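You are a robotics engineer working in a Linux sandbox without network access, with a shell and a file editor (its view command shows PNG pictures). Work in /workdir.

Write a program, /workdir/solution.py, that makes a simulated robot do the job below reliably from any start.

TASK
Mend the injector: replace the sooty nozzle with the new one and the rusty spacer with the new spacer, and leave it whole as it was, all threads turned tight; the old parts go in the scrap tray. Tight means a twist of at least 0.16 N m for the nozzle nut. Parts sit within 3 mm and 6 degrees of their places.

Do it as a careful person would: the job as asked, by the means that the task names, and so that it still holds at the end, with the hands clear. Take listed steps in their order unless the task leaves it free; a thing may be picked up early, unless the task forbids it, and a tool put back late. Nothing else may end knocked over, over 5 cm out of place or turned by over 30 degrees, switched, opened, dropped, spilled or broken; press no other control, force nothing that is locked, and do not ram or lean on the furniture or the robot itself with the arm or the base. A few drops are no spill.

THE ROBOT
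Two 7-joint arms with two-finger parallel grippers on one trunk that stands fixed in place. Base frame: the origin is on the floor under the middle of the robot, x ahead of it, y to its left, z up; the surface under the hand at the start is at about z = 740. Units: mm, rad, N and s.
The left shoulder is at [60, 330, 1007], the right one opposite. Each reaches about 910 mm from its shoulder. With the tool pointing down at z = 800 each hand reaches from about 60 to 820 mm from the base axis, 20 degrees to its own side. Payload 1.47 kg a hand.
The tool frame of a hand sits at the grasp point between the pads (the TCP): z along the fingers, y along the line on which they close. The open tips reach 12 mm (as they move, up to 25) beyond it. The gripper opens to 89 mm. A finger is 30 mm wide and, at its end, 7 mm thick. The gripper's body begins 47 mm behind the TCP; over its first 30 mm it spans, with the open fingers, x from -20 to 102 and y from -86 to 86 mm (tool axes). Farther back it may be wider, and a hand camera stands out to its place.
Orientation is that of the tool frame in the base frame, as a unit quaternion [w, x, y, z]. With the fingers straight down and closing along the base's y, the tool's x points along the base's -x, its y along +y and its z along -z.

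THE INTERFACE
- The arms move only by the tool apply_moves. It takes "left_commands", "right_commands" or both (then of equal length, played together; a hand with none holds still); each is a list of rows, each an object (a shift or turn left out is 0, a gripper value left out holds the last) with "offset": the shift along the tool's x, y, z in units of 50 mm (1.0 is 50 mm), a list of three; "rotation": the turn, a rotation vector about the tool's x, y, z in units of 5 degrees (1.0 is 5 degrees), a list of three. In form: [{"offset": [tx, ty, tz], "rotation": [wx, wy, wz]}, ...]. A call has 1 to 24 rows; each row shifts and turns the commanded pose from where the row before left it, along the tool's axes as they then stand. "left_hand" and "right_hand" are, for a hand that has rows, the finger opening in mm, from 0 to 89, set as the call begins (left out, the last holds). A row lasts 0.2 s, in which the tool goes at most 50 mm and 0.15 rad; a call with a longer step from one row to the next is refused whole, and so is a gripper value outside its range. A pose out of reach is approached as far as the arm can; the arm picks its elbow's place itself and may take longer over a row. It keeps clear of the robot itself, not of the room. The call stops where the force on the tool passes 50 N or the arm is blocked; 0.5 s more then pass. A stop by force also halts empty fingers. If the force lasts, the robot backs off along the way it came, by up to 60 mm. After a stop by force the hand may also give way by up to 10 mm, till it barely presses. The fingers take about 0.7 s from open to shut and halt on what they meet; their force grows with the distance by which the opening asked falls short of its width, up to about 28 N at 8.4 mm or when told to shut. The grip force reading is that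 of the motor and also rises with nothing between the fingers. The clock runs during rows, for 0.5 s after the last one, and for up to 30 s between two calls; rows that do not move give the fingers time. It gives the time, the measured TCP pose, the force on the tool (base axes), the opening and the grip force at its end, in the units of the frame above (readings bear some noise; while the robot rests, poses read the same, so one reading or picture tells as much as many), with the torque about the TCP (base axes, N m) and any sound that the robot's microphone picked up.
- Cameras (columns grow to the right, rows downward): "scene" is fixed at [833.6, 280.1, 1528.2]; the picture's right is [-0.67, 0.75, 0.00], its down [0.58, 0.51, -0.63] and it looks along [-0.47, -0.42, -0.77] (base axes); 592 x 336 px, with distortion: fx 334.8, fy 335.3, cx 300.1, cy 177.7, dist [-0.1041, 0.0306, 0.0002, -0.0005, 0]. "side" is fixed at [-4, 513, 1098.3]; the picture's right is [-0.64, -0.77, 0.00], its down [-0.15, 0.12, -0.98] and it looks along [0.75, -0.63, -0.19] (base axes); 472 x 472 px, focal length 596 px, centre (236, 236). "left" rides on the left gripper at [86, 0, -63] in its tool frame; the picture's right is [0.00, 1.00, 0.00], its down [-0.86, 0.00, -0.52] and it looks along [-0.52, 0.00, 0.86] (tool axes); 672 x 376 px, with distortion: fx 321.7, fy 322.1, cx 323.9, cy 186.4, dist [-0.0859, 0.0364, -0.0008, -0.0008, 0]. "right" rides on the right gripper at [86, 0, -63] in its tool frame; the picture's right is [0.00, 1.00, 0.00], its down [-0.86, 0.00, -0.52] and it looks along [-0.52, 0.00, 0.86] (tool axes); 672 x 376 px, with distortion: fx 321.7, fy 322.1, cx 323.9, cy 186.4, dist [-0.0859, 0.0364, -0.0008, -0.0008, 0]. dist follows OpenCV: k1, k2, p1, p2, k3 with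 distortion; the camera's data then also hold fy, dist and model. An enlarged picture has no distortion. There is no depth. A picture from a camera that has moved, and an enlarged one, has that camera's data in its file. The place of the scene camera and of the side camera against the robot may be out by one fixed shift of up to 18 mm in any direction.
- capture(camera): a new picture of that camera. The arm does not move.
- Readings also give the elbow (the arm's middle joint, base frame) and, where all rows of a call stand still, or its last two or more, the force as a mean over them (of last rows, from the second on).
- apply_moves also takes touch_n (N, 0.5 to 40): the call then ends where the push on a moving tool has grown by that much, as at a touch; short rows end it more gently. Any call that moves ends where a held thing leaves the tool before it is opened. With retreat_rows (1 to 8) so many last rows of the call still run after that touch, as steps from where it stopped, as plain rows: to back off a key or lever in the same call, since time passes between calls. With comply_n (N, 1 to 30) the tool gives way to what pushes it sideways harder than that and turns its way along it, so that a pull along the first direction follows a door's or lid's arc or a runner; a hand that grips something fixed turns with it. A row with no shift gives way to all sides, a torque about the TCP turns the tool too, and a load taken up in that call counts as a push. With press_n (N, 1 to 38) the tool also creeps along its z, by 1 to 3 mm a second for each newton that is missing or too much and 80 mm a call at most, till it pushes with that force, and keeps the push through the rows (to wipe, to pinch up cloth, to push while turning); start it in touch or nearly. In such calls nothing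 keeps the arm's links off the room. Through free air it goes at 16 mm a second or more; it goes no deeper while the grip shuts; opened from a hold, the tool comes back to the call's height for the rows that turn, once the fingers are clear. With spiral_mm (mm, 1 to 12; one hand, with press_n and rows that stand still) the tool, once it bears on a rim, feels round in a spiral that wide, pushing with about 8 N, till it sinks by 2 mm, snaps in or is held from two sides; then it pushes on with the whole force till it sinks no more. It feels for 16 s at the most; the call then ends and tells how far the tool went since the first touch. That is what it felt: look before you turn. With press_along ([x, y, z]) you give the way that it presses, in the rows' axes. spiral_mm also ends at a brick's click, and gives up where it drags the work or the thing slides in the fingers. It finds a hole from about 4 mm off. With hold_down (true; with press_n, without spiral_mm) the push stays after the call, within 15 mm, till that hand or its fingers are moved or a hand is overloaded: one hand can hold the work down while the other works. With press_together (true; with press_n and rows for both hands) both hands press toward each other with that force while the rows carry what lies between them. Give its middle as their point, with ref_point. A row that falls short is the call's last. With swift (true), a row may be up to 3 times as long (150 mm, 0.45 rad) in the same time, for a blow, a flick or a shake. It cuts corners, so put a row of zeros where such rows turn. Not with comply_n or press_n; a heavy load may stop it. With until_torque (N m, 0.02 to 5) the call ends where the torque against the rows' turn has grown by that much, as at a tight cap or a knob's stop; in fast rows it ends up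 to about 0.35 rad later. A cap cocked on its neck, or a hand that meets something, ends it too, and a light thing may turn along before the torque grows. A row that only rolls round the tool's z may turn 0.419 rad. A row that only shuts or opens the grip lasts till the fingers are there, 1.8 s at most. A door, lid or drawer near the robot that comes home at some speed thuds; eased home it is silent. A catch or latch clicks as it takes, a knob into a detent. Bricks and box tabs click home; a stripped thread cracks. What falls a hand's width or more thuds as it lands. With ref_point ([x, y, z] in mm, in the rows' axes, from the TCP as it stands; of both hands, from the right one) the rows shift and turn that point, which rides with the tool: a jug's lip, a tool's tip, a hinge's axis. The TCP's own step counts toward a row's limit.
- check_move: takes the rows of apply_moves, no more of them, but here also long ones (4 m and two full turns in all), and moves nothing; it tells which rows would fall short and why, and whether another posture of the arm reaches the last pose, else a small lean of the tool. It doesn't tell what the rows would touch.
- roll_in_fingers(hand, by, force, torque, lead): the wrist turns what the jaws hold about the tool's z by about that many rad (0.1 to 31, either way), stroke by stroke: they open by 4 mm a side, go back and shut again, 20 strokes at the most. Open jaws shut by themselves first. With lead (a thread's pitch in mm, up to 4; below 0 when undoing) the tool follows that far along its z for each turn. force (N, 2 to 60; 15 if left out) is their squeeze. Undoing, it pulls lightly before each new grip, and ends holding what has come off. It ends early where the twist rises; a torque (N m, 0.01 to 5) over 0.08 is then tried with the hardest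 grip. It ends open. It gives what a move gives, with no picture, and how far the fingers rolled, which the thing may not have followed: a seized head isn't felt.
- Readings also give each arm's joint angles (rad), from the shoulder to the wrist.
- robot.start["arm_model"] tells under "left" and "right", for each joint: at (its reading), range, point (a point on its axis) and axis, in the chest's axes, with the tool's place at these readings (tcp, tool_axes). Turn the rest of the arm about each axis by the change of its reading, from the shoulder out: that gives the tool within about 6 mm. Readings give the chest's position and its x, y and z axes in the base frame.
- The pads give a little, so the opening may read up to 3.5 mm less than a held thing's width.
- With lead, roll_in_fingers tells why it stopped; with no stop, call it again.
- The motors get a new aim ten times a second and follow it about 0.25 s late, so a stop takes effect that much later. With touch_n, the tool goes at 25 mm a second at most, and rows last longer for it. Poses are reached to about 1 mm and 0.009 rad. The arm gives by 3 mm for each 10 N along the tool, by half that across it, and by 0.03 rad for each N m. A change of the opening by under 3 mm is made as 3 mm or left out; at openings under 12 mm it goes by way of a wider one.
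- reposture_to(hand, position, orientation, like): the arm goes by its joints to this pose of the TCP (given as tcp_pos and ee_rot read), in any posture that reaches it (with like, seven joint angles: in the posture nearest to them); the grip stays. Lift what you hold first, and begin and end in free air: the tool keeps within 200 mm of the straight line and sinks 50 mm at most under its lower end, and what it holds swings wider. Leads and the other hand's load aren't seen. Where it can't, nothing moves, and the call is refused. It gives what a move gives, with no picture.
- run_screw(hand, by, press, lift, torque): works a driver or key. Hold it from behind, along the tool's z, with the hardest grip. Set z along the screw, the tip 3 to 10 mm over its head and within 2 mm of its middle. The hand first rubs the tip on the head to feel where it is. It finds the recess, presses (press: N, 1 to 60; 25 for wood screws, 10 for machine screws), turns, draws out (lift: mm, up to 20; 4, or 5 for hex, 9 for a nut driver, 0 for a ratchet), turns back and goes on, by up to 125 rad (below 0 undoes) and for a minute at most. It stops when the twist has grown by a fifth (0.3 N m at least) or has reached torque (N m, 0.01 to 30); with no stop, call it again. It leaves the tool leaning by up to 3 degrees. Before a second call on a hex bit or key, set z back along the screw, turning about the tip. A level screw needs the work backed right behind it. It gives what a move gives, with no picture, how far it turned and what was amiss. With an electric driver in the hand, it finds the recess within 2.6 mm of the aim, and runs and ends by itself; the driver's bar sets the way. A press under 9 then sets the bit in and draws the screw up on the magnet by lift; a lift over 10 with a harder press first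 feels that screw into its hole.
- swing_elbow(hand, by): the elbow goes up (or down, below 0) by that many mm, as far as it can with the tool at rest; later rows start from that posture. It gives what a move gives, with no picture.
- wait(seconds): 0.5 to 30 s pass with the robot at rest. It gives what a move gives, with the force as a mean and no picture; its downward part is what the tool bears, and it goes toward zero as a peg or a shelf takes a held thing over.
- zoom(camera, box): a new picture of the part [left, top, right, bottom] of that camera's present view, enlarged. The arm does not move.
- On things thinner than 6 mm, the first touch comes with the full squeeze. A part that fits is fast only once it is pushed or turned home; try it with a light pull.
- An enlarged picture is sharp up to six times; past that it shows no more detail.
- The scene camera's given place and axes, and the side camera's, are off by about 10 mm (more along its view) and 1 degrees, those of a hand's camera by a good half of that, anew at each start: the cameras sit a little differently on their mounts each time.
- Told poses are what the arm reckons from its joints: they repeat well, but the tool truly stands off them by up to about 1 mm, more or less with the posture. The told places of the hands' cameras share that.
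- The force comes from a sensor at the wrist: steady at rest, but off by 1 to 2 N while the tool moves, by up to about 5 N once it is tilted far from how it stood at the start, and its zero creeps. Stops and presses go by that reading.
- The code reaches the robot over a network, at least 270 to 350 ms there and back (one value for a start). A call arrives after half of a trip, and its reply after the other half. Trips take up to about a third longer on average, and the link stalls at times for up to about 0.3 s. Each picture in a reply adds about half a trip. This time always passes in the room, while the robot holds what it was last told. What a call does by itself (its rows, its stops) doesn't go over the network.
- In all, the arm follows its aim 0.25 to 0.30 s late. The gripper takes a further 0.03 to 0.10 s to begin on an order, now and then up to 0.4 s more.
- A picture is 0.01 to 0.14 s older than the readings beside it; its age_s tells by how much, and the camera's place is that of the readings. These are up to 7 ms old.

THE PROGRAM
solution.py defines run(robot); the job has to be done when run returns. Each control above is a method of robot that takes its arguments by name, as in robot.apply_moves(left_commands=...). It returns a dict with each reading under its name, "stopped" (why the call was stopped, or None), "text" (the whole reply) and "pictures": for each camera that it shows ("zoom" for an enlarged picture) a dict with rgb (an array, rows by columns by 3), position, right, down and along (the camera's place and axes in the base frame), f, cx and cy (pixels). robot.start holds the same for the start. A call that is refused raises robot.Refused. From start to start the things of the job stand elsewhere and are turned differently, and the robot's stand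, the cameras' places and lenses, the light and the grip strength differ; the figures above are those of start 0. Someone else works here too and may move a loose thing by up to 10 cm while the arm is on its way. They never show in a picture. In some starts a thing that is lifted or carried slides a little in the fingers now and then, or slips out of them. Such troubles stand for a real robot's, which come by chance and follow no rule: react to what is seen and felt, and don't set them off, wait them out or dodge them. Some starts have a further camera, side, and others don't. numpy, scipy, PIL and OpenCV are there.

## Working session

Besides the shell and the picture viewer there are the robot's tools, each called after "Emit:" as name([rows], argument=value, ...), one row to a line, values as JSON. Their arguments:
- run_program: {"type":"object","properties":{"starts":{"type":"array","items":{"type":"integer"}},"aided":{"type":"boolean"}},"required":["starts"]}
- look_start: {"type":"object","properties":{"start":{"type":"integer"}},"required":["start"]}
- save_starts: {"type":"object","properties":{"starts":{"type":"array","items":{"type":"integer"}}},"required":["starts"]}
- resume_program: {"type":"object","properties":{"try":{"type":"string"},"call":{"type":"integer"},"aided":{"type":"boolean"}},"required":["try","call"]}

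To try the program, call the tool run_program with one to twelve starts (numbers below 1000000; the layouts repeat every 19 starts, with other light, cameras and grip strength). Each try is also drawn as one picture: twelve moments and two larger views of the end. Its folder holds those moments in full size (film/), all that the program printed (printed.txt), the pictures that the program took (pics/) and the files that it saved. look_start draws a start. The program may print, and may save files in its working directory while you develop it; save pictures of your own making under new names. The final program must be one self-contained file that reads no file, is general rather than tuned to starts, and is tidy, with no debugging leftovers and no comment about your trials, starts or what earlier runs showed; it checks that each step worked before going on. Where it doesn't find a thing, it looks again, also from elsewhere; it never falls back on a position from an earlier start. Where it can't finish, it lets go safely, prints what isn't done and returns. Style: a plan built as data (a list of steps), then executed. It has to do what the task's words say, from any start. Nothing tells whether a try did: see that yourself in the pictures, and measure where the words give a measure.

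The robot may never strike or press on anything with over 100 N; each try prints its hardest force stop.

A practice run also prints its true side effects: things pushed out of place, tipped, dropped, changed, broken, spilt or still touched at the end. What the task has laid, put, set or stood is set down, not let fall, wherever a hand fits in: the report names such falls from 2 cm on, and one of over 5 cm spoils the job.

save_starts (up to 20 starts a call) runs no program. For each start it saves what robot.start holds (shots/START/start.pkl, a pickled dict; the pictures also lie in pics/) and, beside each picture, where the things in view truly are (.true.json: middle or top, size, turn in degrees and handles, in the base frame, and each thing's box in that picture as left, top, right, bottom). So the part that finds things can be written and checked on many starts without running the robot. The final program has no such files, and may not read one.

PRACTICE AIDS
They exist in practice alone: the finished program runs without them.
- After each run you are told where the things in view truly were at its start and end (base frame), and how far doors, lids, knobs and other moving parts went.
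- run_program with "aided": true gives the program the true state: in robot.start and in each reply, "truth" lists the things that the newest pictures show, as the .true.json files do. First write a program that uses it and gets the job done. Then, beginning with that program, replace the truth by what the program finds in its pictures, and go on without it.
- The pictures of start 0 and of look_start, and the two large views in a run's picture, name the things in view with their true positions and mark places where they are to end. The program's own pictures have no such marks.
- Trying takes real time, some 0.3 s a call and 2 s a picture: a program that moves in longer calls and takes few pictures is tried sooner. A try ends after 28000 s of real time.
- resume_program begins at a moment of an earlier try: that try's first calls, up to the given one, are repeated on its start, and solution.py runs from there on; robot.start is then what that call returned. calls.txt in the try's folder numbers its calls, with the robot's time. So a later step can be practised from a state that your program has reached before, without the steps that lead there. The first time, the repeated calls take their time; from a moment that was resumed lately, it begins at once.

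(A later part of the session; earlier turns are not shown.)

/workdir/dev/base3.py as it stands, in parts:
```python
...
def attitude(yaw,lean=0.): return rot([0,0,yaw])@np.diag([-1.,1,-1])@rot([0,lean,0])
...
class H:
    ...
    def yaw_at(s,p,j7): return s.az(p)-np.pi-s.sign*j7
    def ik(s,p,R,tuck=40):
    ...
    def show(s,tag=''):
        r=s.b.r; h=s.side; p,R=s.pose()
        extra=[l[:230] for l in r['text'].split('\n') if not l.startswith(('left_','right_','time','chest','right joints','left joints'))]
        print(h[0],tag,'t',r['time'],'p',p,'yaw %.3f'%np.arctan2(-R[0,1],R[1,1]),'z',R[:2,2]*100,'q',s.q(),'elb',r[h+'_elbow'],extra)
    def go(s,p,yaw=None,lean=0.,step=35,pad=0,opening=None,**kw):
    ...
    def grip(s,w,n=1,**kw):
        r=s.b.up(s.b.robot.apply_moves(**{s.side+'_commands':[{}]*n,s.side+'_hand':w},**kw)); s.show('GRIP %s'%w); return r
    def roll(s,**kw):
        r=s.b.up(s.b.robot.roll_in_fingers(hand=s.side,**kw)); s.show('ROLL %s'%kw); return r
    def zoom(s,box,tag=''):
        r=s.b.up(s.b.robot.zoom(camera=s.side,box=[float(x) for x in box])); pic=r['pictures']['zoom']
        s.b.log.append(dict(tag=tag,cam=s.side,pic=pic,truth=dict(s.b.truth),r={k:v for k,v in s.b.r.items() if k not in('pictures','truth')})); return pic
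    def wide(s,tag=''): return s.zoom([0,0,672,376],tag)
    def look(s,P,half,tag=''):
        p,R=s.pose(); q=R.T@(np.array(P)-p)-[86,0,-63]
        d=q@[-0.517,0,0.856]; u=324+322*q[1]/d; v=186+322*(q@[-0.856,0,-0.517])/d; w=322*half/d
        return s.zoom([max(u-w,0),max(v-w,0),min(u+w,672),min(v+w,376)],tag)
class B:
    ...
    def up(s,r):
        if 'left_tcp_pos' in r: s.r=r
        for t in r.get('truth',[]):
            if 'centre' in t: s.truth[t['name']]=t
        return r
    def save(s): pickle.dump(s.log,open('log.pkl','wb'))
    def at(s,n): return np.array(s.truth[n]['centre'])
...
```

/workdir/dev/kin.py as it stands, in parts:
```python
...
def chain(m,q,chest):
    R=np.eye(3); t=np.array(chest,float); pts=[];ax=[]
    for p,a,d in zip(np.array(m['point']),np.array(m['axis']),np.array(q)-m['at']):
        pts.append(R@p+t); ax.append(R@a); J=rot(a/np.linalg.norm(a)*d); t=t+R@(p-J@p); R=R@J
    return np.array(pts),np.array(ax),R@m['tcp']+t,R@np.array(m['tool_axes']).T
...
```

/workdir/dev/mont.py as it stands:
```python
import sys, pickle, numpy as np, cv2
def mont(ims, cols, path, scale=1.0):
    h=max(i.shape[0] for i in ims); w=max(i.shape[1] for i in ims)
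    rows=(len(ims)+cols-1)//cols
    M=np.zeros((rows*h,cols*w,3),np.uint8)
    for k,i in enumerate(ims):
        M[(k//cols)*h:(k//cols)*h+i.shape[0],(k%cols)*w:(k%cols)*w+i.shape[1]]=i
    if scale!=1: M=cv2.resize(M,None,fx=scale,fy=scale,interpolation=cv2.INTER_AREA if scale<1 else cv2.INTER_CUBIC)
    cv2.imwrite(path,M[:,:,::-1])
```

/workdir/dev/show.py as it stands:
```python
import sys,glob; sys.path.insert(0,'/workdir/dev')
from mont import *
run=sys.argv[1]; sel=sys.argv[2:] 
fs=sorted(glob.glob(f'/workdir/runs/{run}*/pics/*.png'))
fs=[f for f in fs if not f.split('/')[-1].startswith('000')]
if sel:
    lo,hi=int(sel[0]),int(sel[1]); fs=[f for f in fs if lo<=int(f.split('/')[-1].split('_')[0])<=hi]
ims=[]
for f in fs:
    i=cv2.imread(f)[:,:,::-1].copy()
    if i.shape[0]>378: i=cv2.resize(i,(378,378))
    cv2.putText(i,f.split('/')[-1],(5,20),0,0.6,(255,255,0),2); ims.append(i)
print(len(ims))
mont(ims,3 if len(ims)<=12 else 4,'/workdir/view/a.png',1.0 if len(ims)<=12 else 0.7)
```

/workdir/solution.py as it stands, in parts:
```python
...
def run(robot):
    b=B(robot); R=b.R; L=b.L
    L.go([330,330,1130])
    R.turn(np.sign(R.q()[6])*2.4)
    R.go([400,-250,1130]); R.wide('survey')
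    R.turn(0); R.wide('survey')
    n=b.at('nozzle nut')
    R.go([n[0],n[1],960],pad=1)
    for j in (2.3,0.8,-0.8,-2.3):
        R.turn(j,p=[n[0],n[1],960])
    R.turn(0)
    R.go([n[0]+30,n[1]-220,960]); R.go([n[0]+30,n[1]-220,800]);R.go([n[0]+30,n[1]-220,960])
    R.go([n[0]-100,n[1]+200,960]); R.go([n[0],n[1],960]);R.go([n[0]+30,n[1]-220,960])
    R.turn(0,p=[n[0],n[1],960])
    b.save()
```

View /workdir/view/a.png

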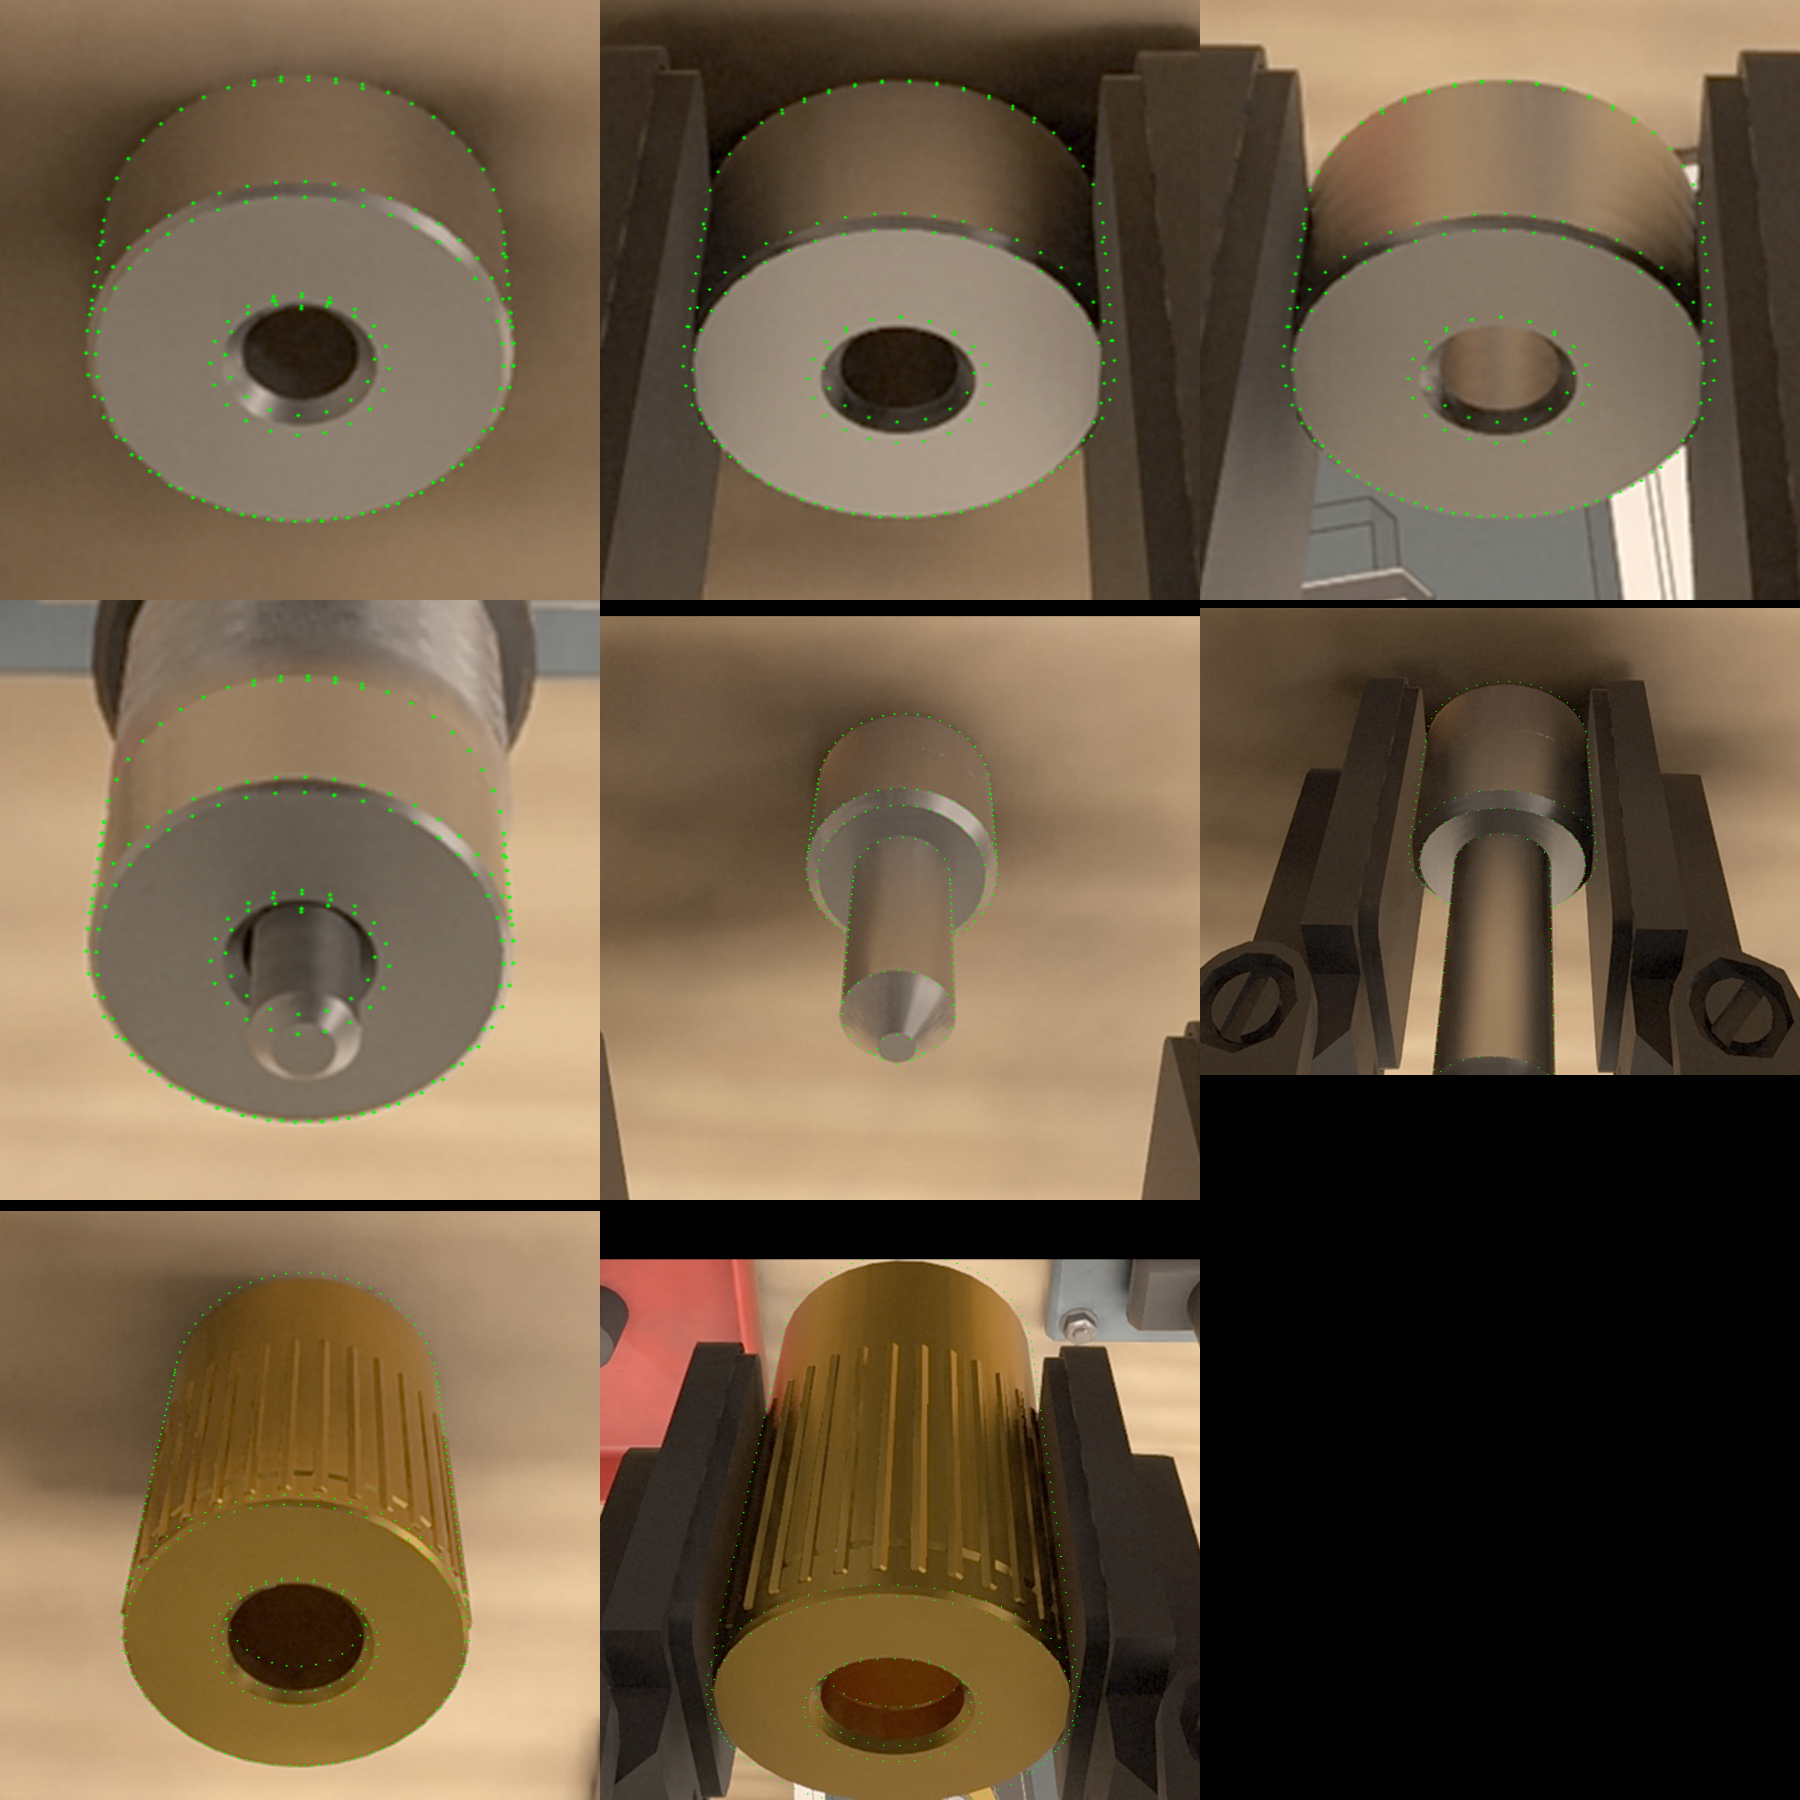

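```bash
cd /workdir; python dev/show.py 004_start0; cat dev/base3.py > solution.py; cat >> solution.py <<'EOF'
H.show=lambda s,tag='': [print(s.side,tag,l[:200]) for l in s.b.r['text'].split('\n') if not l.startswith(('left_','right_','time','chest','right joints','left joints'))]
def put(s,p,R):
    q=s.ik(np.array(p,float),R)
    try: s.b.up(s.b.robot.reposture_to(hand=s.side,position=[float(x) for x in p],orientation=list(np.roll(Ro.from_matrix(R).as_quat(),1)),like=list(q)))
    except s.b.robot.Refused as e: print('REFUSED',p,e)
    s.show('put')
def vantage(s,x,y,z,tag='survey'):
    R=attitude(np.pi,0.543); put(s,np.array([x,y,z])-R@[86,0,-63],R); s.wide(tag)
def run(robot):
    b=B(robot); R=b.R; L=b.L
    L.go([300,360,1130],opening=0)
    R.grip(0)
    vantage(R,450,-100,1210,'first')
    n=b.at('nozzle nut')
    for dx,dy in ((-30,-170),(70,0),(-30,170)):
        vantage(R,n[0]+dx,n[1]+dy,1140)
        for name in ('new spacer','new nozzle'):
            if dy==0 and name in b.truth:
                try: R.look(b.at(name),50,'far '+name)
                except robot.Refused: pass
    R.grip(60)
    p=np.array([n[0],n[1],1040]); put(R,p,attitude(R.yaw_at(p,0)))
    for j,z in ((-2.6,1030),(-2.5,945),(-0.85,945),(0.85,945),(2.5,945),(2.6,1030)):
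        p=np.array([n[0],n[1],z]); put(R,p,attitude(R.yaw_at(p,j))); R.look(n+[0,0,15],40,'calib')
    put(R,[n[0],n[1],945],attitude(R.yaw_at(p,0)))
    R.go([n[0],n[1],864],pad=1); R.grip(0); R.zoom([170,130,480,376],'held'); R.grip(60); R.go([n[0],n[1],960])
    b.save()
EOF
```

```text
27
```

View /workdir/view/a.png

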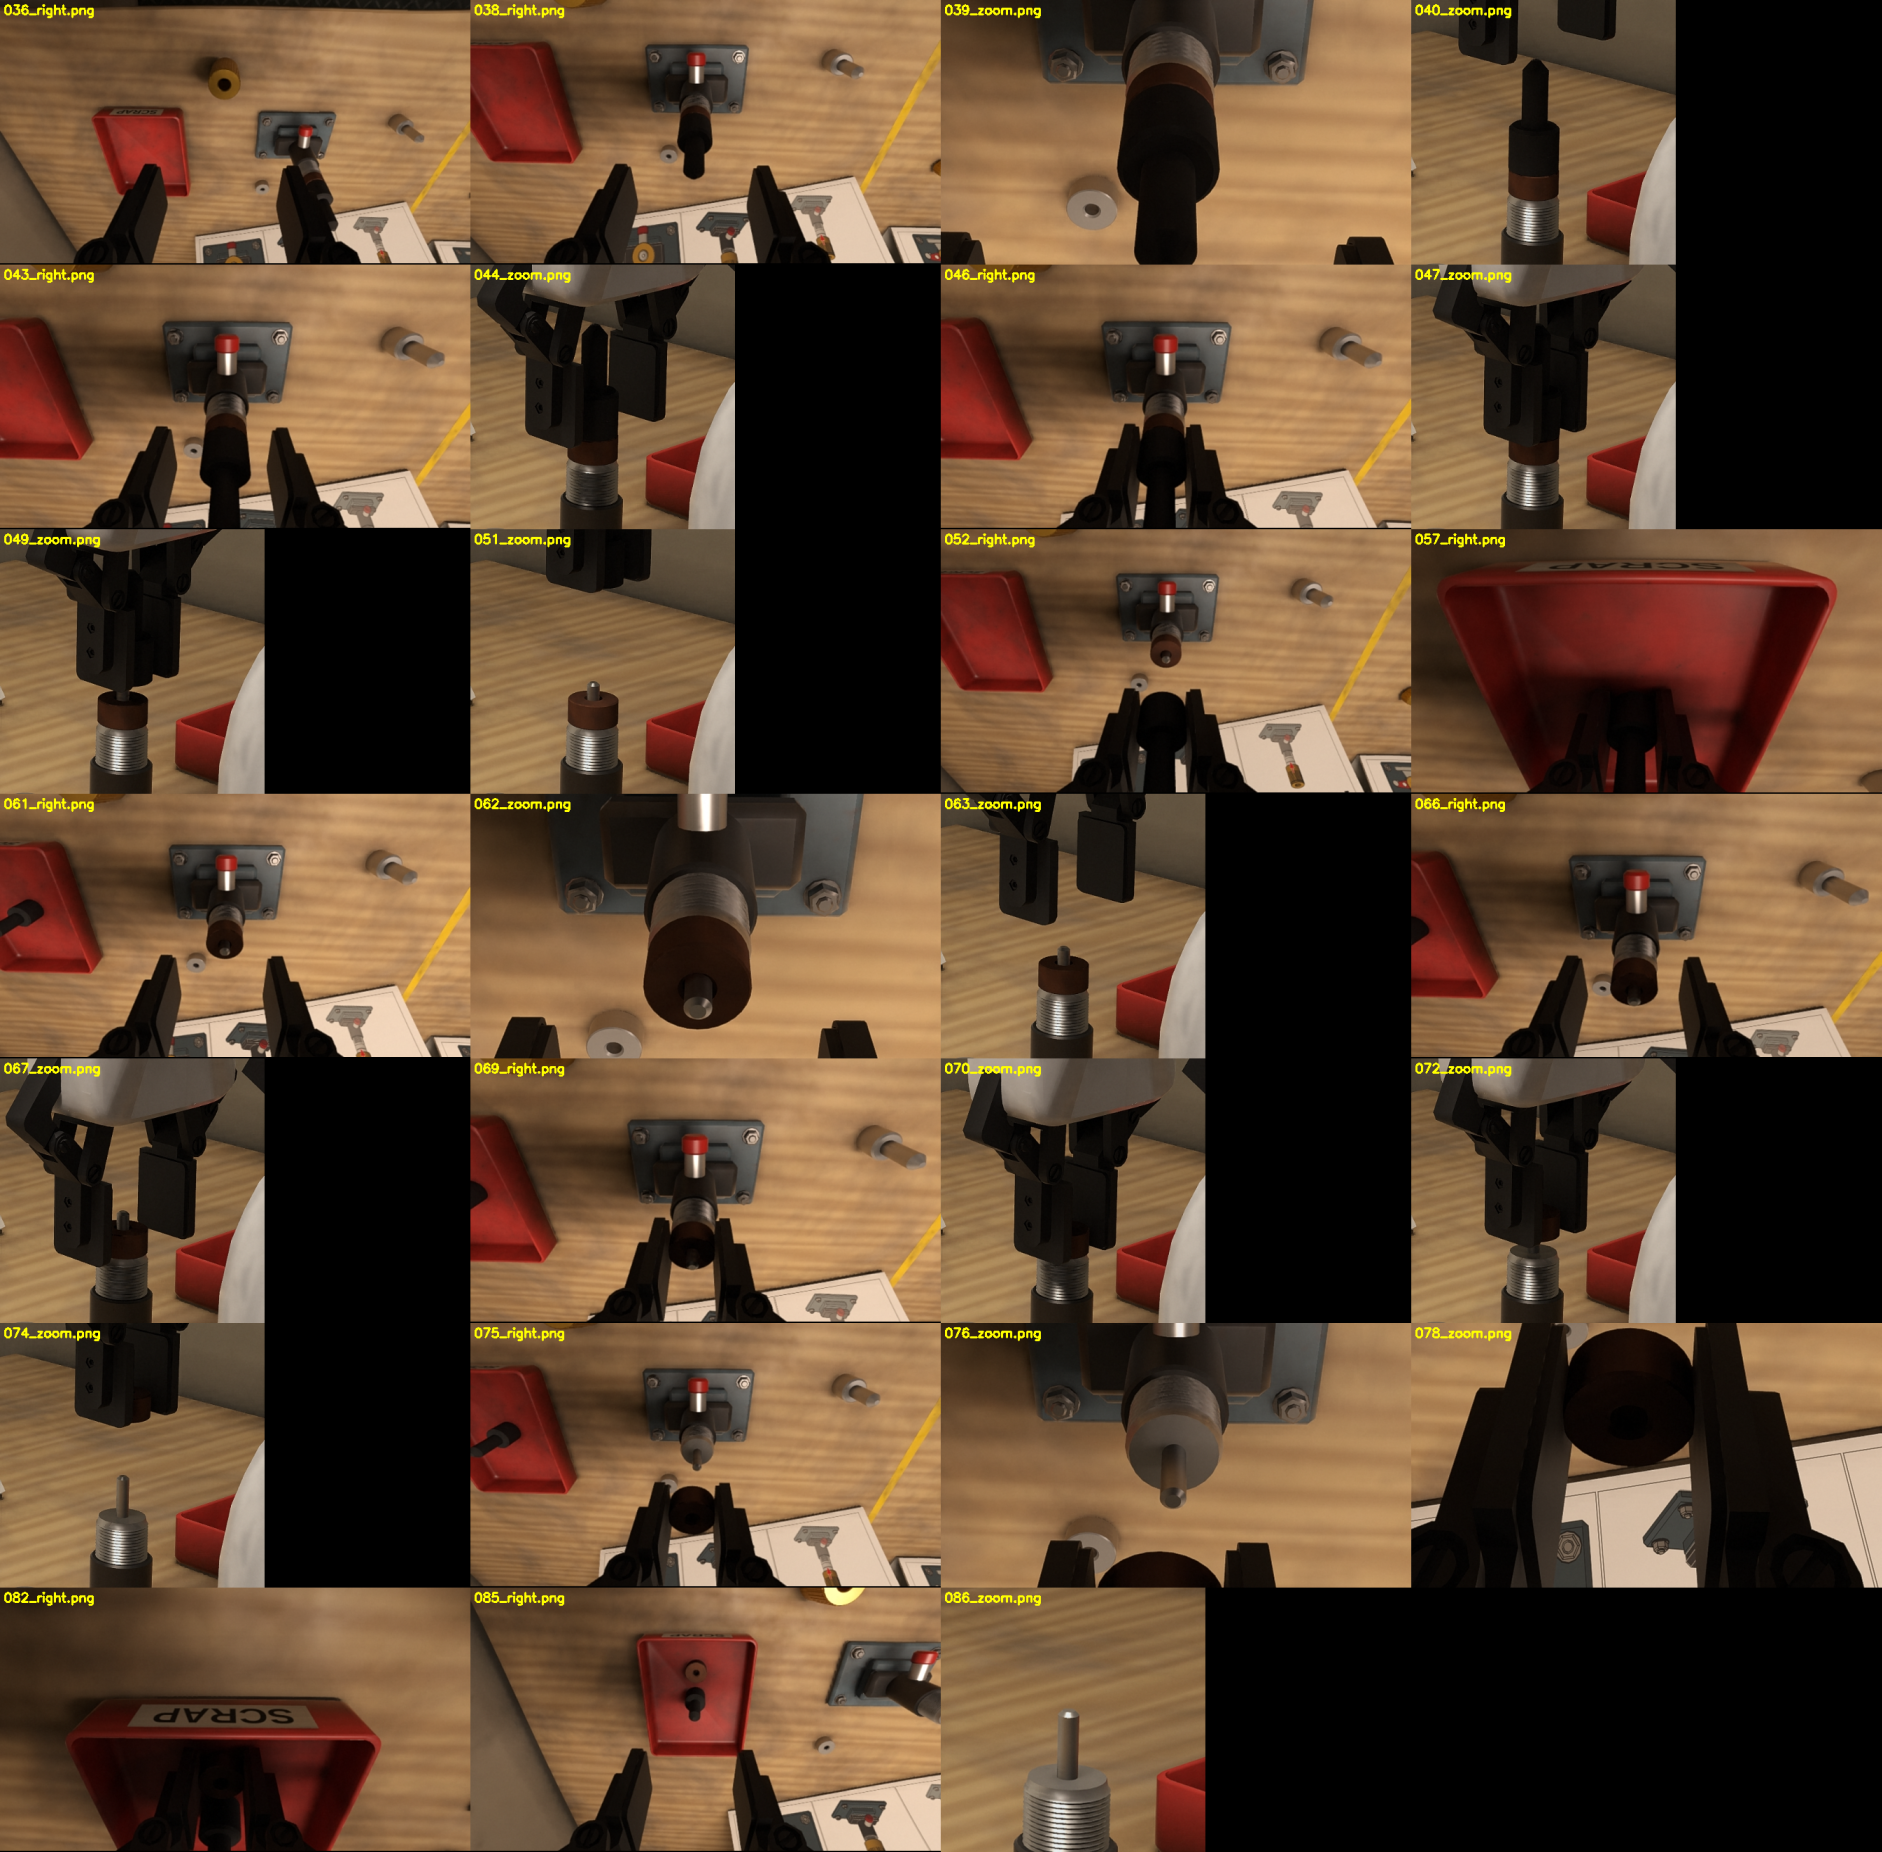

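Emit:
run_program(starts=[0,1,4,6,7,13,15,18], aided=true)

```text
start 0: the program ran to its end; ended at 51 s after 32 calls; force stops 0; side effects: none; picture: runs/009_start0/film.png
truly, at the start (base frame, mm): new spacer middle [579.0, -68.0, 746.0], turned 162.0 degrees; new nozzle middle [449.0, 122.0, 767.0], turned -9.0 degrees; nozzle nut middle [475.0, -30.0, 849.0], turned -90.0 degrees; sooty nozzle middle [475.0, -30.0, 874.0], turned -90.0 degrees; scrap tray top [505.0, -250.0, 744.0], turned -90.0 degrees; scrap tray middle [505.0, -250.0, 755.0], turned -90.0 degrees
truly, at the end (base frame, mm): new spacer middle [579.0, -68.0, 746.0], turned 162.0 degrees; new nozzle middle [449.0, 122.0, 767.0], turned -9.0 degrees; nozzle nut middle [475.0, -30.0, 849.0], turned -90.0 degrees; sooty nozzle middle [475.0, -30.0, 874.0], turned -90.0 degrees; scrap tray top [505.0, -250.0, 744.0], turned -90.0 degrees; scrap tray middle [505.0, -250.0, 755.0], turned -90.0 degrees; leaflet middle [768.0, 33.0, 873.0], turned -75.0 degrees; exhaust rocker middle [399.0, 396.0, 747.0], turned 2.0 degrees; exhaust rocker middle [401.0, 325.0, 747.0], turned -6.0 degrees; spacer spring middle [380.0, 465.0, 750.0], turned -90.0 degrees; shaft pedestal middle [511.0, 331.0, 749.0], turned -96.0 degrees; end collar middle [380.0, 540.0, 744.0], turned -90.0 degrees; exhaust rocker middle [514.0, 416.0, 747.0], turned 7.0 degrees; shaft nut middle [600.0, 340.0, 747.0], turned 90.0 degrees

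start 1: the program ran to its end; ended at 50 s after 32 calls; force stops 0; side effects: none; picture: runs/009_start1/film.png
truly, at the start (base frame, mm): new spacer middle [464.0, -81.0, 746.0], turned -3.0 degrees; new nozzle middle [523.0, 173.0, 767.0], turned 27.0 degrees; nozzle nut middle [575.0, -30.0, 849.0], turned -90.0 degrees; sooty nozzle middle [575.0, -30.0, 874.0], turned -90.0 degrees; scrap tray top [605.0, -250.0, 744.0], turned -90.0 degrees; scrap tray middle [605.0, -250.0, 755.0], turned -90.0 degrees
truly, at the end (base frame, mm): new spacer middle [464.0, -81.0, 746.0], turned -3.0 degrees; new nozzle middle [523.0, 173.0, 767.0], turned 27.0 degrees; nozzle nut middle [575.0, -30.0, 849.0], turned -90.0 degrees; sooty nozzle middle [575.0, -30.0, 874.0], turned -90.0 degrees; scrap tray top [605.0, -250.0, 744.0], turned -90.0 degrees; scrap tray middle [605.0, -250.0, 755.0], turned -90.0 degrees; leaflet middle [862.0, -174.0, 873.0], turned -81.0 degrees; shaft pedestal middle [611.0, 331.0, 749.0], turned -96.0 degrees; exhaust rocker middle [501.0, 325.0, 747.0], turned -6.0 degrees; exhaust rocker middle [499.0, 396.0, 747.0], turned 2.0 degrees; spacer spring middle [480.0, 465.0, 750.0], turned -90.0 degrees; shaft nut middle [700.0, 340.0, 747.0], turned 90.0 degrees

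start 4: the program ran to its end; ended at 53 s after 32 calls; force stops 0; side effects: none; picture: runs/009_start4/film.png
truly, at the start (base frame, mm): new spacer middle [376.0, 83.0, 746.0], turned 9.0 degrees; new nozzle middle [439.0, -96.0, 767.0], turned 153.0 degrees; nozzle nut middle [375.0, -30.0, 849.0], turned -90.0 degrees; sooty nozzle middle [375.0, -30.0, 874.0], turned -90.0 degrees; scrap tray top [514.0, 57.0, 744.0], turned -82.0 degrees; scrap tray middle [514.0, 57.0, 755.0], turned -82.0 degrees; shaft pedestal middle [411.0, 331.0, 749.0], turned -96.0 degrees; exhaust rocker middle [301.0, 325.0, 747.0], turned -6.0 degrees
truly, at the end (base frame, mm): new spacer middle [376.0, 83.0, 746.0], turned 9.0 degrees; new nozzle middle [439.0, -96.0, 767.0], turned 153.0 degrees; nozzle nut middle [375.0, -30.0, 849.0], turned -90.0 degrees; sooty nozzle middle [375.0, -30.0, 874.0], turned -90.0 degrees; scrap tray top [514.0, 57.0, 744.0], turned -82.0 degrees; scrap tray middle [514.0, 57.0, 755.0], turned -82.0 degrees; exhaust rocker middle [301.0, 325.0, 747.0], turned -6.0 degrees; exhaust rocker middle [299.0, 396.0, 747.0], turned 2.0 degrees; spacer spring middle [280.0, 465.0, 750.0], turned -90.0 degrees; shaft pedestal middle [411.0, 331.0, 749.0], turned -96.0 degrees; exhaust rocker middle [414.0, 416.0, 747.0], turned 7.0 degrees; leaflet middle [765.0, -142.0, 873.0], turned -83.0 degrees; end collar middle [280.0, 540.0, 744.0], turned -90.0 degrees; shaft nut middle [500.0, 340.0, 747.0], turned 90.0 degrees
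right put the right forearm leant on something, up to 35 N
right put hardest press of base, trunk or arm so far: 34 N
right put stops so far: 1
right put stopped (right hand): the arm was blocked (forearm on something outside); the commanded pose is now the measured one
right put hardest press of base, trunk or arm so far: 34 N
right put stops so far: 1
right put hardest press of base, trunk or arm so far: 34 N
right put stops so far: 1
right GRIP 60 hardest press of base, trunk or arm so far: 34 N
right GRIP 60 stops so far: 1
right put hardest press of base, trunk or arm so far: 34 N
right put stops so far: 1
right put hardest press of base, trunk or arm so far: 34 N
right put stops so far: 1
right put hardest press of base, trunk or arm so far: 34 N
right put stops so far: 1
right put hardest press of base, trunk or arm so far: 34 N
right put stops so far: 1
right put hardest press of base, trunk or arm so far: 34 N
right put stops so far: 1
right put hardest press of base, trunk or arm so far: 34 N
right put stops so far: 1
right put hardest press of base, trunk or arm so far: 34 N
right put stops so far: 1
right put hardest press of base, trunk or arm so far: 34 N
right put stops so far: 1
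right GO [375. -30. 864.] hardest press of base, trunk or arm so far: 34 N
right GO [375. -30. 864.] stops so far: 1
right GRIP 0 hardest press of base, trunk or arm so far: 34 N
right GRIP 0 stops so far: 1
right GRIP 60 hardest press of base, trunk or arm so far: 34 N
right GRIP 60 stops so far: 1
right GO [375. -30. 960.] hardest press of base, trunk or arm so far: 34 N
right GO [375. -30. 960.] stops so far: 1

start 6: the program ran to its end; ended at 53 s after 32 calls; force stops 0; side effects: none; picture: runs/009_start6/film.png
truly, at the start (base frame, mm): new spacer middle [585.0, 135.0, 746.0], turned -66.0 degrees; new nozzle middle [513.0, 51.0, 767.0], turned 90.0 degrees; nozzle nut middle [475.0, -130.0, 849.0], turned -90.0 degrees; sooty nozzle middle [475.0, -130.0, 874.0], turned -90.0 degrees; scrap tray top [505.0, -350.0, 744.0], turned -90.0 degrees; exhaust rocker middle [401.0, 225.0, 747.0], turned -6.0 degrees; shaft pedestal middle [511.0, 231.0, 749.0], turned -96.0 degrees; exhaust rocker middle [399.0, 296.0, 747.0], turned 2.0 degrees; shaft nut middle [600.0, 240.0, 747.0], turned 90.0 degrees; exhaust rocker middle [514.0, 316.0, 747.0], turned 7.0 degrees; spacer spring middle [380.0, 365.0, 750.0], turned -90.0 degrees
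truly, at the end (base frame, mm): new spacer middle [585.0, 135.0, 746.0], turned -66.0 degrees; new nozzle middle [513.0, 51.0, 767.0], turned 90.0 degrees; nozzle nut middle [475.0, -130.0, 849.0], turned -90.0 degrees; sooty nozzle middle [475.0, -130.0, 874.0], turned -90.0 degrees; scrap tray top [505.0, -350.0, 744.0], turned -90.0 degrees; scrap tray middle [505.0, -350.0, 755.0], turned -90.0 degrees; leaflet middle [788.0, -242.0, 873.0], turned -93.0 degrees; spacer spring middle [380.0, 365.0, 750.0], turned -90.0 degrees; exhaust rocker middle [399.0, 296.0, 747.0], turned 2.0 degrees; end collar middle [380.0, 440.0, 744.0], turned -90.0 degrees; exhaust rocker middle [401.0, 225.0, 747.0], turned -6.0 degrees; shaft pedestal middle [511.0, 231.0, 749.0], turned -96.0 degrees; exhaust rocker middle [514.0, 316.0, 747.0], turned 7.0 degrees; shaft nut middle [600.0, 240.0, 747.0], turned 90.0 degrees

start 7: the program ran to its end; ended at 54 s after 32 calls; force stops 0; side effects: none; picture: runs/009_start7/film.png
truly, at the start (base frame, mm): new spacer middle [664.0, -119.0, 746.0], turned 46.0 degrees; new nozzle middle [512.0, -139.0, 767.0], turned 64.0 degrees; nozzle nut middle [575.0, -30.0, 849.0], turned -90.0 degrees; sooty nozzle middle [575.0, -30.0, 874.0], turned -90.0 degrees; scrap tray top [605.0, -250.0, 744.0], turned -90.0 degrees
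truly, at the end (base frame, mm): new spacer middle [664.0, -119.0, 746.0], turned 46.0 degrees; new nozzle middle [512.0, -139.0, 767.0], turned 64.0 degrees; nozzle nut middle [575.0, -30.0, 849.0], turned -90.0 degrees; sooty nozzle middle [575.0, -30.0, 874.0], turned -90.0 degrees; scrap tray top [605.0, -250.0, 744.0], turned -90.0 degrees; scrap tray middle [605.0, -250.0, 755.0], turned -90.0 degrees; leaflet middle [923.0, 1.0, 873.0], turned -74.0 degrees; shaft pedestal middle [611.0, 331.0, 749.0], turned -96.0 degrees; exhaust rocker middle [501.0, 325.0, 747.0], turned -6.0 degrees; exhaust rocker middle [499.0, 396.0, 747.0], turned 2.0 degrees; spacer spring middle [480.0, 465.0, 750.0], turned -90.0 degrees; shaft nut middle [700.0, 340.0, 747.0], turned 90.0 degrees

start 13: the program ran to its end; ended at 53 s after 32 calls; force stops 0; side effects: none; picture: runs/009_start13/film.png
truly, at the start (base frame, mm): new spacer middle [516.0, 32.0, 746.0], turned -97.0 degrees; new nozzle middle [272.0, 252.0, 767.0], turned -92.0 degrees; nozzle nut middle [375.0, -30.0, 849.0], turned -90.0 degrees; sooty nozzle middle [375.0, -30.0, 874.0], turned -90.0 degrees; scrap tray top [405.0, -250.0, 744.0], turned -90.0 degrees; shaft pedestal middle [411.0, 331.0, 749.0], turned -96.0 degrees; shaft nut middle [500.0, 340.0, 747.0], turned 90.0 degrees; scrap tray middle [405.0, -250.0, 755.0], turned -90.0 degrees; exhaust rocker middle [301.0, 325.0, 747.0], turned -6.0 degrees; exhaust rocker middle [414.0, 416.0, 747.0], turned 7.0 degrees; exhaust rocker middle [299.0, 396.0, 747.0], turned 2.0 degrees; leaflet middle [731.0, 75.0, 873.0], turned -94.0 degrees; spacer spring middle [280.0, 465.0, 750.0], turned -90.0 degrees
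truly, at the end (base frame, mm): new spacer middle [516.0, 32.0, 746.0], turned -97.0 degrees; new nozzle middle [272.0, 252.0, 767.0], turned -92.0 degrees; nozzle nut middle [375.0, -30.0, 849.0], turned -90.0 degrees; sooty nozzle middle [375.0, -30.0, 874.0], turned -90.0 degrees; scrap tray top [405.0, -250.0, 744.0], turned -90.0 degrees; scrap tray middle [405.0, -250.0, 755.0], turned -90.0 degrees; exhaust rocker middle [301.0, 325.0, 747.0], turned -6.0 degrees; exhaust rocker middle [299.0, 396.0, 747.0], turned 2.0 degrees; leaflet middle [731.0, 75.0, 873.0], turned -94.0 degrees; spacer spring middle [280.0, 465.0, 750.0], turned -90.0 degrees; shaft pedestal middle [411.0, 331.0, 749.0], turned -96.0 degrees; exhaust rocker middle [414.0, 416.0, 747.0], turned 7.0 degrees; end collar middle [280.0, 540.0, 744.0], turned -90.0 degrees; shaft nut middle [500.0, 340.0, 747.0], turned 90.0 degrees
right put the right forearm leant on something, up to 40 N
right put hardest press of base, trunk or arm so far: 39 N
right put stops so far: 1
right put stopped (right hand): the arm was blocked; the commanded pose is now the measured one
right put hardest press of base, trunk or arm so far: 39 N
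right put stops so far: 1
right put hardest press of base, trunk or arm so far: 39 N
right put stops so far: 1
right GRIP 60 hardest press of base, trunk or arm so far: 39 N
right GRIP 60 stops so far: 1
right put hardest press of base, trunk or arm so far: 39 N
right put stops so far: 1
right put hardest press of base, trunk or arm so far: 39 N
right put stops so far: 1
right put hardest press of base, trunk or arm so far: 39 N
right put stops so far: 1
right put hardest press of base, trunk or arm so far: 39 N
right put stops so far: 1
right put hardest press of base, trunk or arm so far: 39 N
right put stops so far: 1
right put hardest press of base, trunk or arm so far: 39 N
right put stops so far: 1
right put hardest press of base, trunk or arm so far: 39 N
right put stops so far: 1
right put hardest press of base, trunk or arm so far: 39 N
right put stops so far: 1
right GO [375. -30. 864.] hardest press of base, trunk or arm so far: 39 N
right GO [375. -30. 864.] stops so far: 1
right GRIP 0 hardest press of base, trunk or arm so far: 39 N
right GRIP 0 stops so far: 1
right GRIP 60 hardest press of base, trunk or arm so far: 39 N
right GRIP 60 stops so far: 1
right GO [375. -30. 960.] hardest press of base, trunk or arm so far: 39 N
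right GO [375. -30. 960.] stops so far: 1

start 15: the program ran to its end; ended at 50 s after 32 calls; force stops 0; side effects: none; picture: runs/009_start15/film.png
truly, at the start (base frame, mm): new spacer middle [380.0, 60.0, 746.0], turned -26.0 degrees; new nozzle middle [493.0, -6.0, 767.0], turned 45.0 degrees; nozzle nut middle [375.0, -130.0, 849.0], turned -90.0 degrees; sooty nozzle middle [375.0, -130.0, 874.0], turned -90.0 degrees; scrap tray top [405.0, -350.0, 744.0], turned -90.0 degrees; scrap tray middle [405.0, -350.0, 755.0], turned -90.0 degrees; shaft pedestal middle [411.0, 231.0, 749.0], turned -96.0 degrees; exhaust rocker middle [301.0, 225.0, 747.0], turned -6.0 degrees; shaft nut middle [500.0, 240.0, 747.0], turned 90.0 degrees; exhaust rocker middle [299.0, 296.0, 747.0], turned 2.0 degrees; exhaust rocker middle [414.0, 316.0, 747.0], turned 7.0 degrees
truly, at the end (base frame, mm): new spacer middle [380.0, 60.0, 746.0], turned -26.0 degrees; new nozzle middle [493.0, -6.0, 767.0], turned 45.0 degrees; nozzle nut middle [375.0, -130.0, 849.0], turned -90.0 degrees; sooty nozzle middle [375.0, -130.0, 874.0], turned -90.0 degrees; scrap tray top [405.0, -350.0, 744.0], turned -90.0 degrees; scrap tray middle [405.0, -350.0, 755.0], turned -90.0 degrees; leaflet middle [687.0, -146.0, 873.0], turned -109.0 degrees; spacer spring middle [280.0, 365.0, 750.0], turned -90.0 degrees; exhaust rocker middle [299.0, 296.0, 747.0], turned 2.0 degrees; end collar middle [280.0, 440.0, 744.0], turned -90.0 degrees; exhaust rocker middle [414.0, 316.0, 747.0], turned 7.0 degrees; exhaust rocker middle [301.0, 225.0, 747.0], turned -6.0 degrees; shaft pedestal middle [411.0, 231.0, 749.0], turned -96.0 degrees; inlet rocker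 middle [297.0, 585.0, 747.0], turned -5.0 degrees; shaft nut middle [500.0, 240.0, 747.0], turned 90.0 degrees; inlet rocker middle [412.0, 566.0, 747.0], turned -2.0 degrees

start 18: the program ran to its end; ended at 52 s after 32 calls; force stops 0; side effects: none; picture: runs/009_start18/film.png
truly, at the start (base frame, mm): new spacer middle [482.0, 267.0, 746.0], turned 21.0 degrees; new nozzle middle [373.0, -83.0, 767.0], turned 169.0 degrees; nozzle nut middle [475.0, -30.0, 849.0], turned -90.0 degrees; sooty nozzle middle [475.0, -30.0, 874.0], turned -90.0 degrees; scrap tray top [505.0, -250.0, 744.0], turned -90.0 degrees; scrap tray middle [505.0, -250.0, 755.0], turned -90.0 degrees
truly, at the end (base frame, mm): new spacer middle [482.0, 267.0, 746.0], turned 21.0 degrees; new nozzle middle [373.0, -83.0, 767.0], turned 169.0 degrees; nozzle nut middle [475.0, -30.0, 849.0], turned -90.0 degrees; sooty nozzle middle [475.0, -30.0, 874.0], turned -90.0 degrees; scrap tray top [505.0, -250.0, 744.0], turned -90.0 degrees; scrap tray middle [505.0, -250.0, 755.0], turned -90.0 degrees; leaflet middle [797.0, -6.0, 873.0], turned -102.0 degrees; exhaust rocker middle [399.0, 396.0, 747.0], turned 2.0 degrees; exhaust rocker middle [401.0, 325.0, 747.0], turned -6.0 degrees; spacer spring middle [380.0, 465.0, 750.0], turned -90.0 degrees; shaft pedestal middle [511.0, 331.0, 749.0], turned -96.0 degrees; end collar middle [380.0, 540.0, 744.0], turned -90.0 degrees; exhaust rocker middle [514.0, 416.0, 747.0], turned 7.0 degrees; shaft nut middle [600.0, 340.0, 747.0], turned 90.0 degrees
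```

```bash
cd /workdir; cat runs/009_start4/calls.txt | head -14 | cut -c1-260; python - <<'EOF'
import sys; sys.path.insert(0,'dev')
from kin import *
for st in (4,13,15):
    s=pickle.load(open(f'shots/{st}/start.pkl','rb'))
    L=pickle.load(open(f'runs/009_start{st}/log.pkl','rb'))
    for e in L[:3]:
        r=e['r']; q=r['right_joint angles']; pts,ax,p,R=chain(s['arm_model']['right'],q,r['chest position'])
        print(st,e['tag'],np.array(q),'tcp',p,'elb',pts[3],'ax4',ax[3],'wrist',pts[4],r['stopped'])
EOF
```

```text
1 2.2 s apply_moves
2 3.9 s apply_moves
3 8.7 s reposture_to
4 9.0 s zoom
5 11.6 s reposture_to
6 11.9 s zoom
7 14.5 s reposture_to
8 14.8 s zoom
9 15.3 s zoom
10 15.8 s zoom
11 18.6 s reposture_to
12 18.9 s zoom
13 21.3 s apply_moves
14 24.1 s reposture_to
4 first [ 0.35 -0.57  0.31  2.3  -0.19  0.95  0.73] tcp [ 408.56 -100.59 1110.99] elb [ -53.67 -354.65 1280.91] ax4 [-0.57  0.81 -0.16] wrist [ 232.44 -151.39 1292.91] None
4 survey [ 0.3  -0.89  0.33  2.56 -0.05  0.99  0.58] tcp [ 349.22 -154.08 1085.15] elb [-132.56 -372.45 1229.92] ax4 [-0.48  0.84 -0.25] wrist [ 167.21 -192.8  1264.23] stopped (right hand): the arm was blocked (forearm on something outside); the commanded pose is now the measured one
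4 survey [ 0.39 -0.38  0.43  2.33 -0.34  0.81  1.01] tcp [ 404.01  -30.24 1040.86] elb [  -6.68 -333.69 1296.97] ax4 [-0.71  0.69 -0.15] wrist [ 241.61  -94.23 1231.19] None
13 first [ 0.35 -0.56  0.31  2.3  -0.19  0.95  0.72] tcp [ 409.56  -99.9  1111.7 ] elb [ -53.31 -353.75 1281.36] ax4 [-0.57  0.81 -0.16] wrist [ 233.01 -150.78 1293.23] None
13 survey [ 0.31 -0.89  0.33  2.56 -0.06  0.99  0.59] tcp [ 348.91 -154.   1084.94] elb [-132.67 -373.72 1229.78] ax4 [-0.48  0.84 -0.25] wrist [ 166.33 -192.69 1263.5 ] stopped (right hand): the arm was blocked; the commanded pose is now the measured one
13 survey [ 0.39 -0.38  0.43  2.32 -0.33  0.81  1.01] tcp [ 403.95  -29.23 1042.56] elb [  -6.6  -333.6  1297.23] ax4 [-0.71  0.69 -0.15] wrist [ 241.67  -93.75 1232.86] None
15 first [ 0.35 -0.56  0.31  2.3  -0.19  0.95  0.73] tcp [ 409.29  -99.88 1110.87] elb [ -52.36 -353.73 1281.52] ax4 [-0.57  0.81 -0.16] wrist [ 233.2  -149.78 1293.  ] None
15 survey [ 0.01 -1.42  0.12  2.89  0.1   1.12  0.04] tcp [ 304.2  -300.23 1041.54] elb [-221.73 -326.15 1102.76] ax4 [-0.03  0.99 -0.12] wrist [ 110.95 -303.9  1212.76] None
15 survey [ 0.32 -0.63  0.3   2.55 -0.18  0.76  0.71] tcp [ 404.25 -129.38 1041.61] elb [ -70.5  -357.41 1273.01] ax4 [-0.53  0.83 -0.17] wrist [ 227.57 -178.64 1223.35] None
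```

View /workdir/runs/009_start4/film.png

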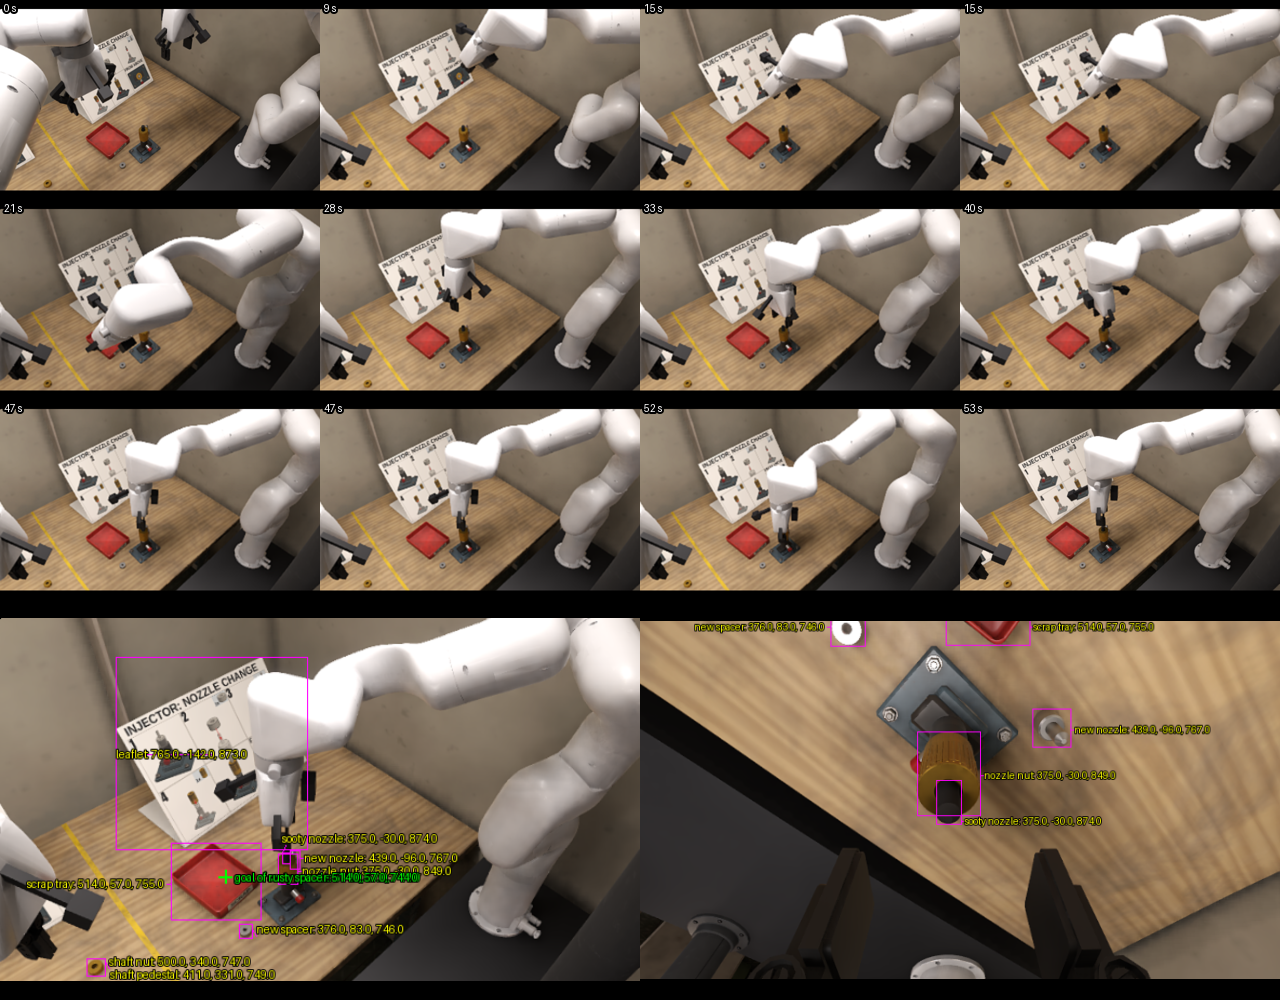

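```bash
cd /workdir; cat > dev/t4.py <<'EOF'
import sys,pickle,time; sys.path.insert(0,'dev')
from vis import *; from mont import mont
ims=[]
for st in (0,1,4,6,7,13,15,18):
    L=pickle.load(open('runs/009_start%s/log.pkl'%st,'rb'))
    ims+=[e['pic']['rgb'] for e in L if e['tag'] in('first','survey')]
mont(ims,4,'view/a.png',0.7)
EOF
python dev/t4.py
```

```text
(no output)
```

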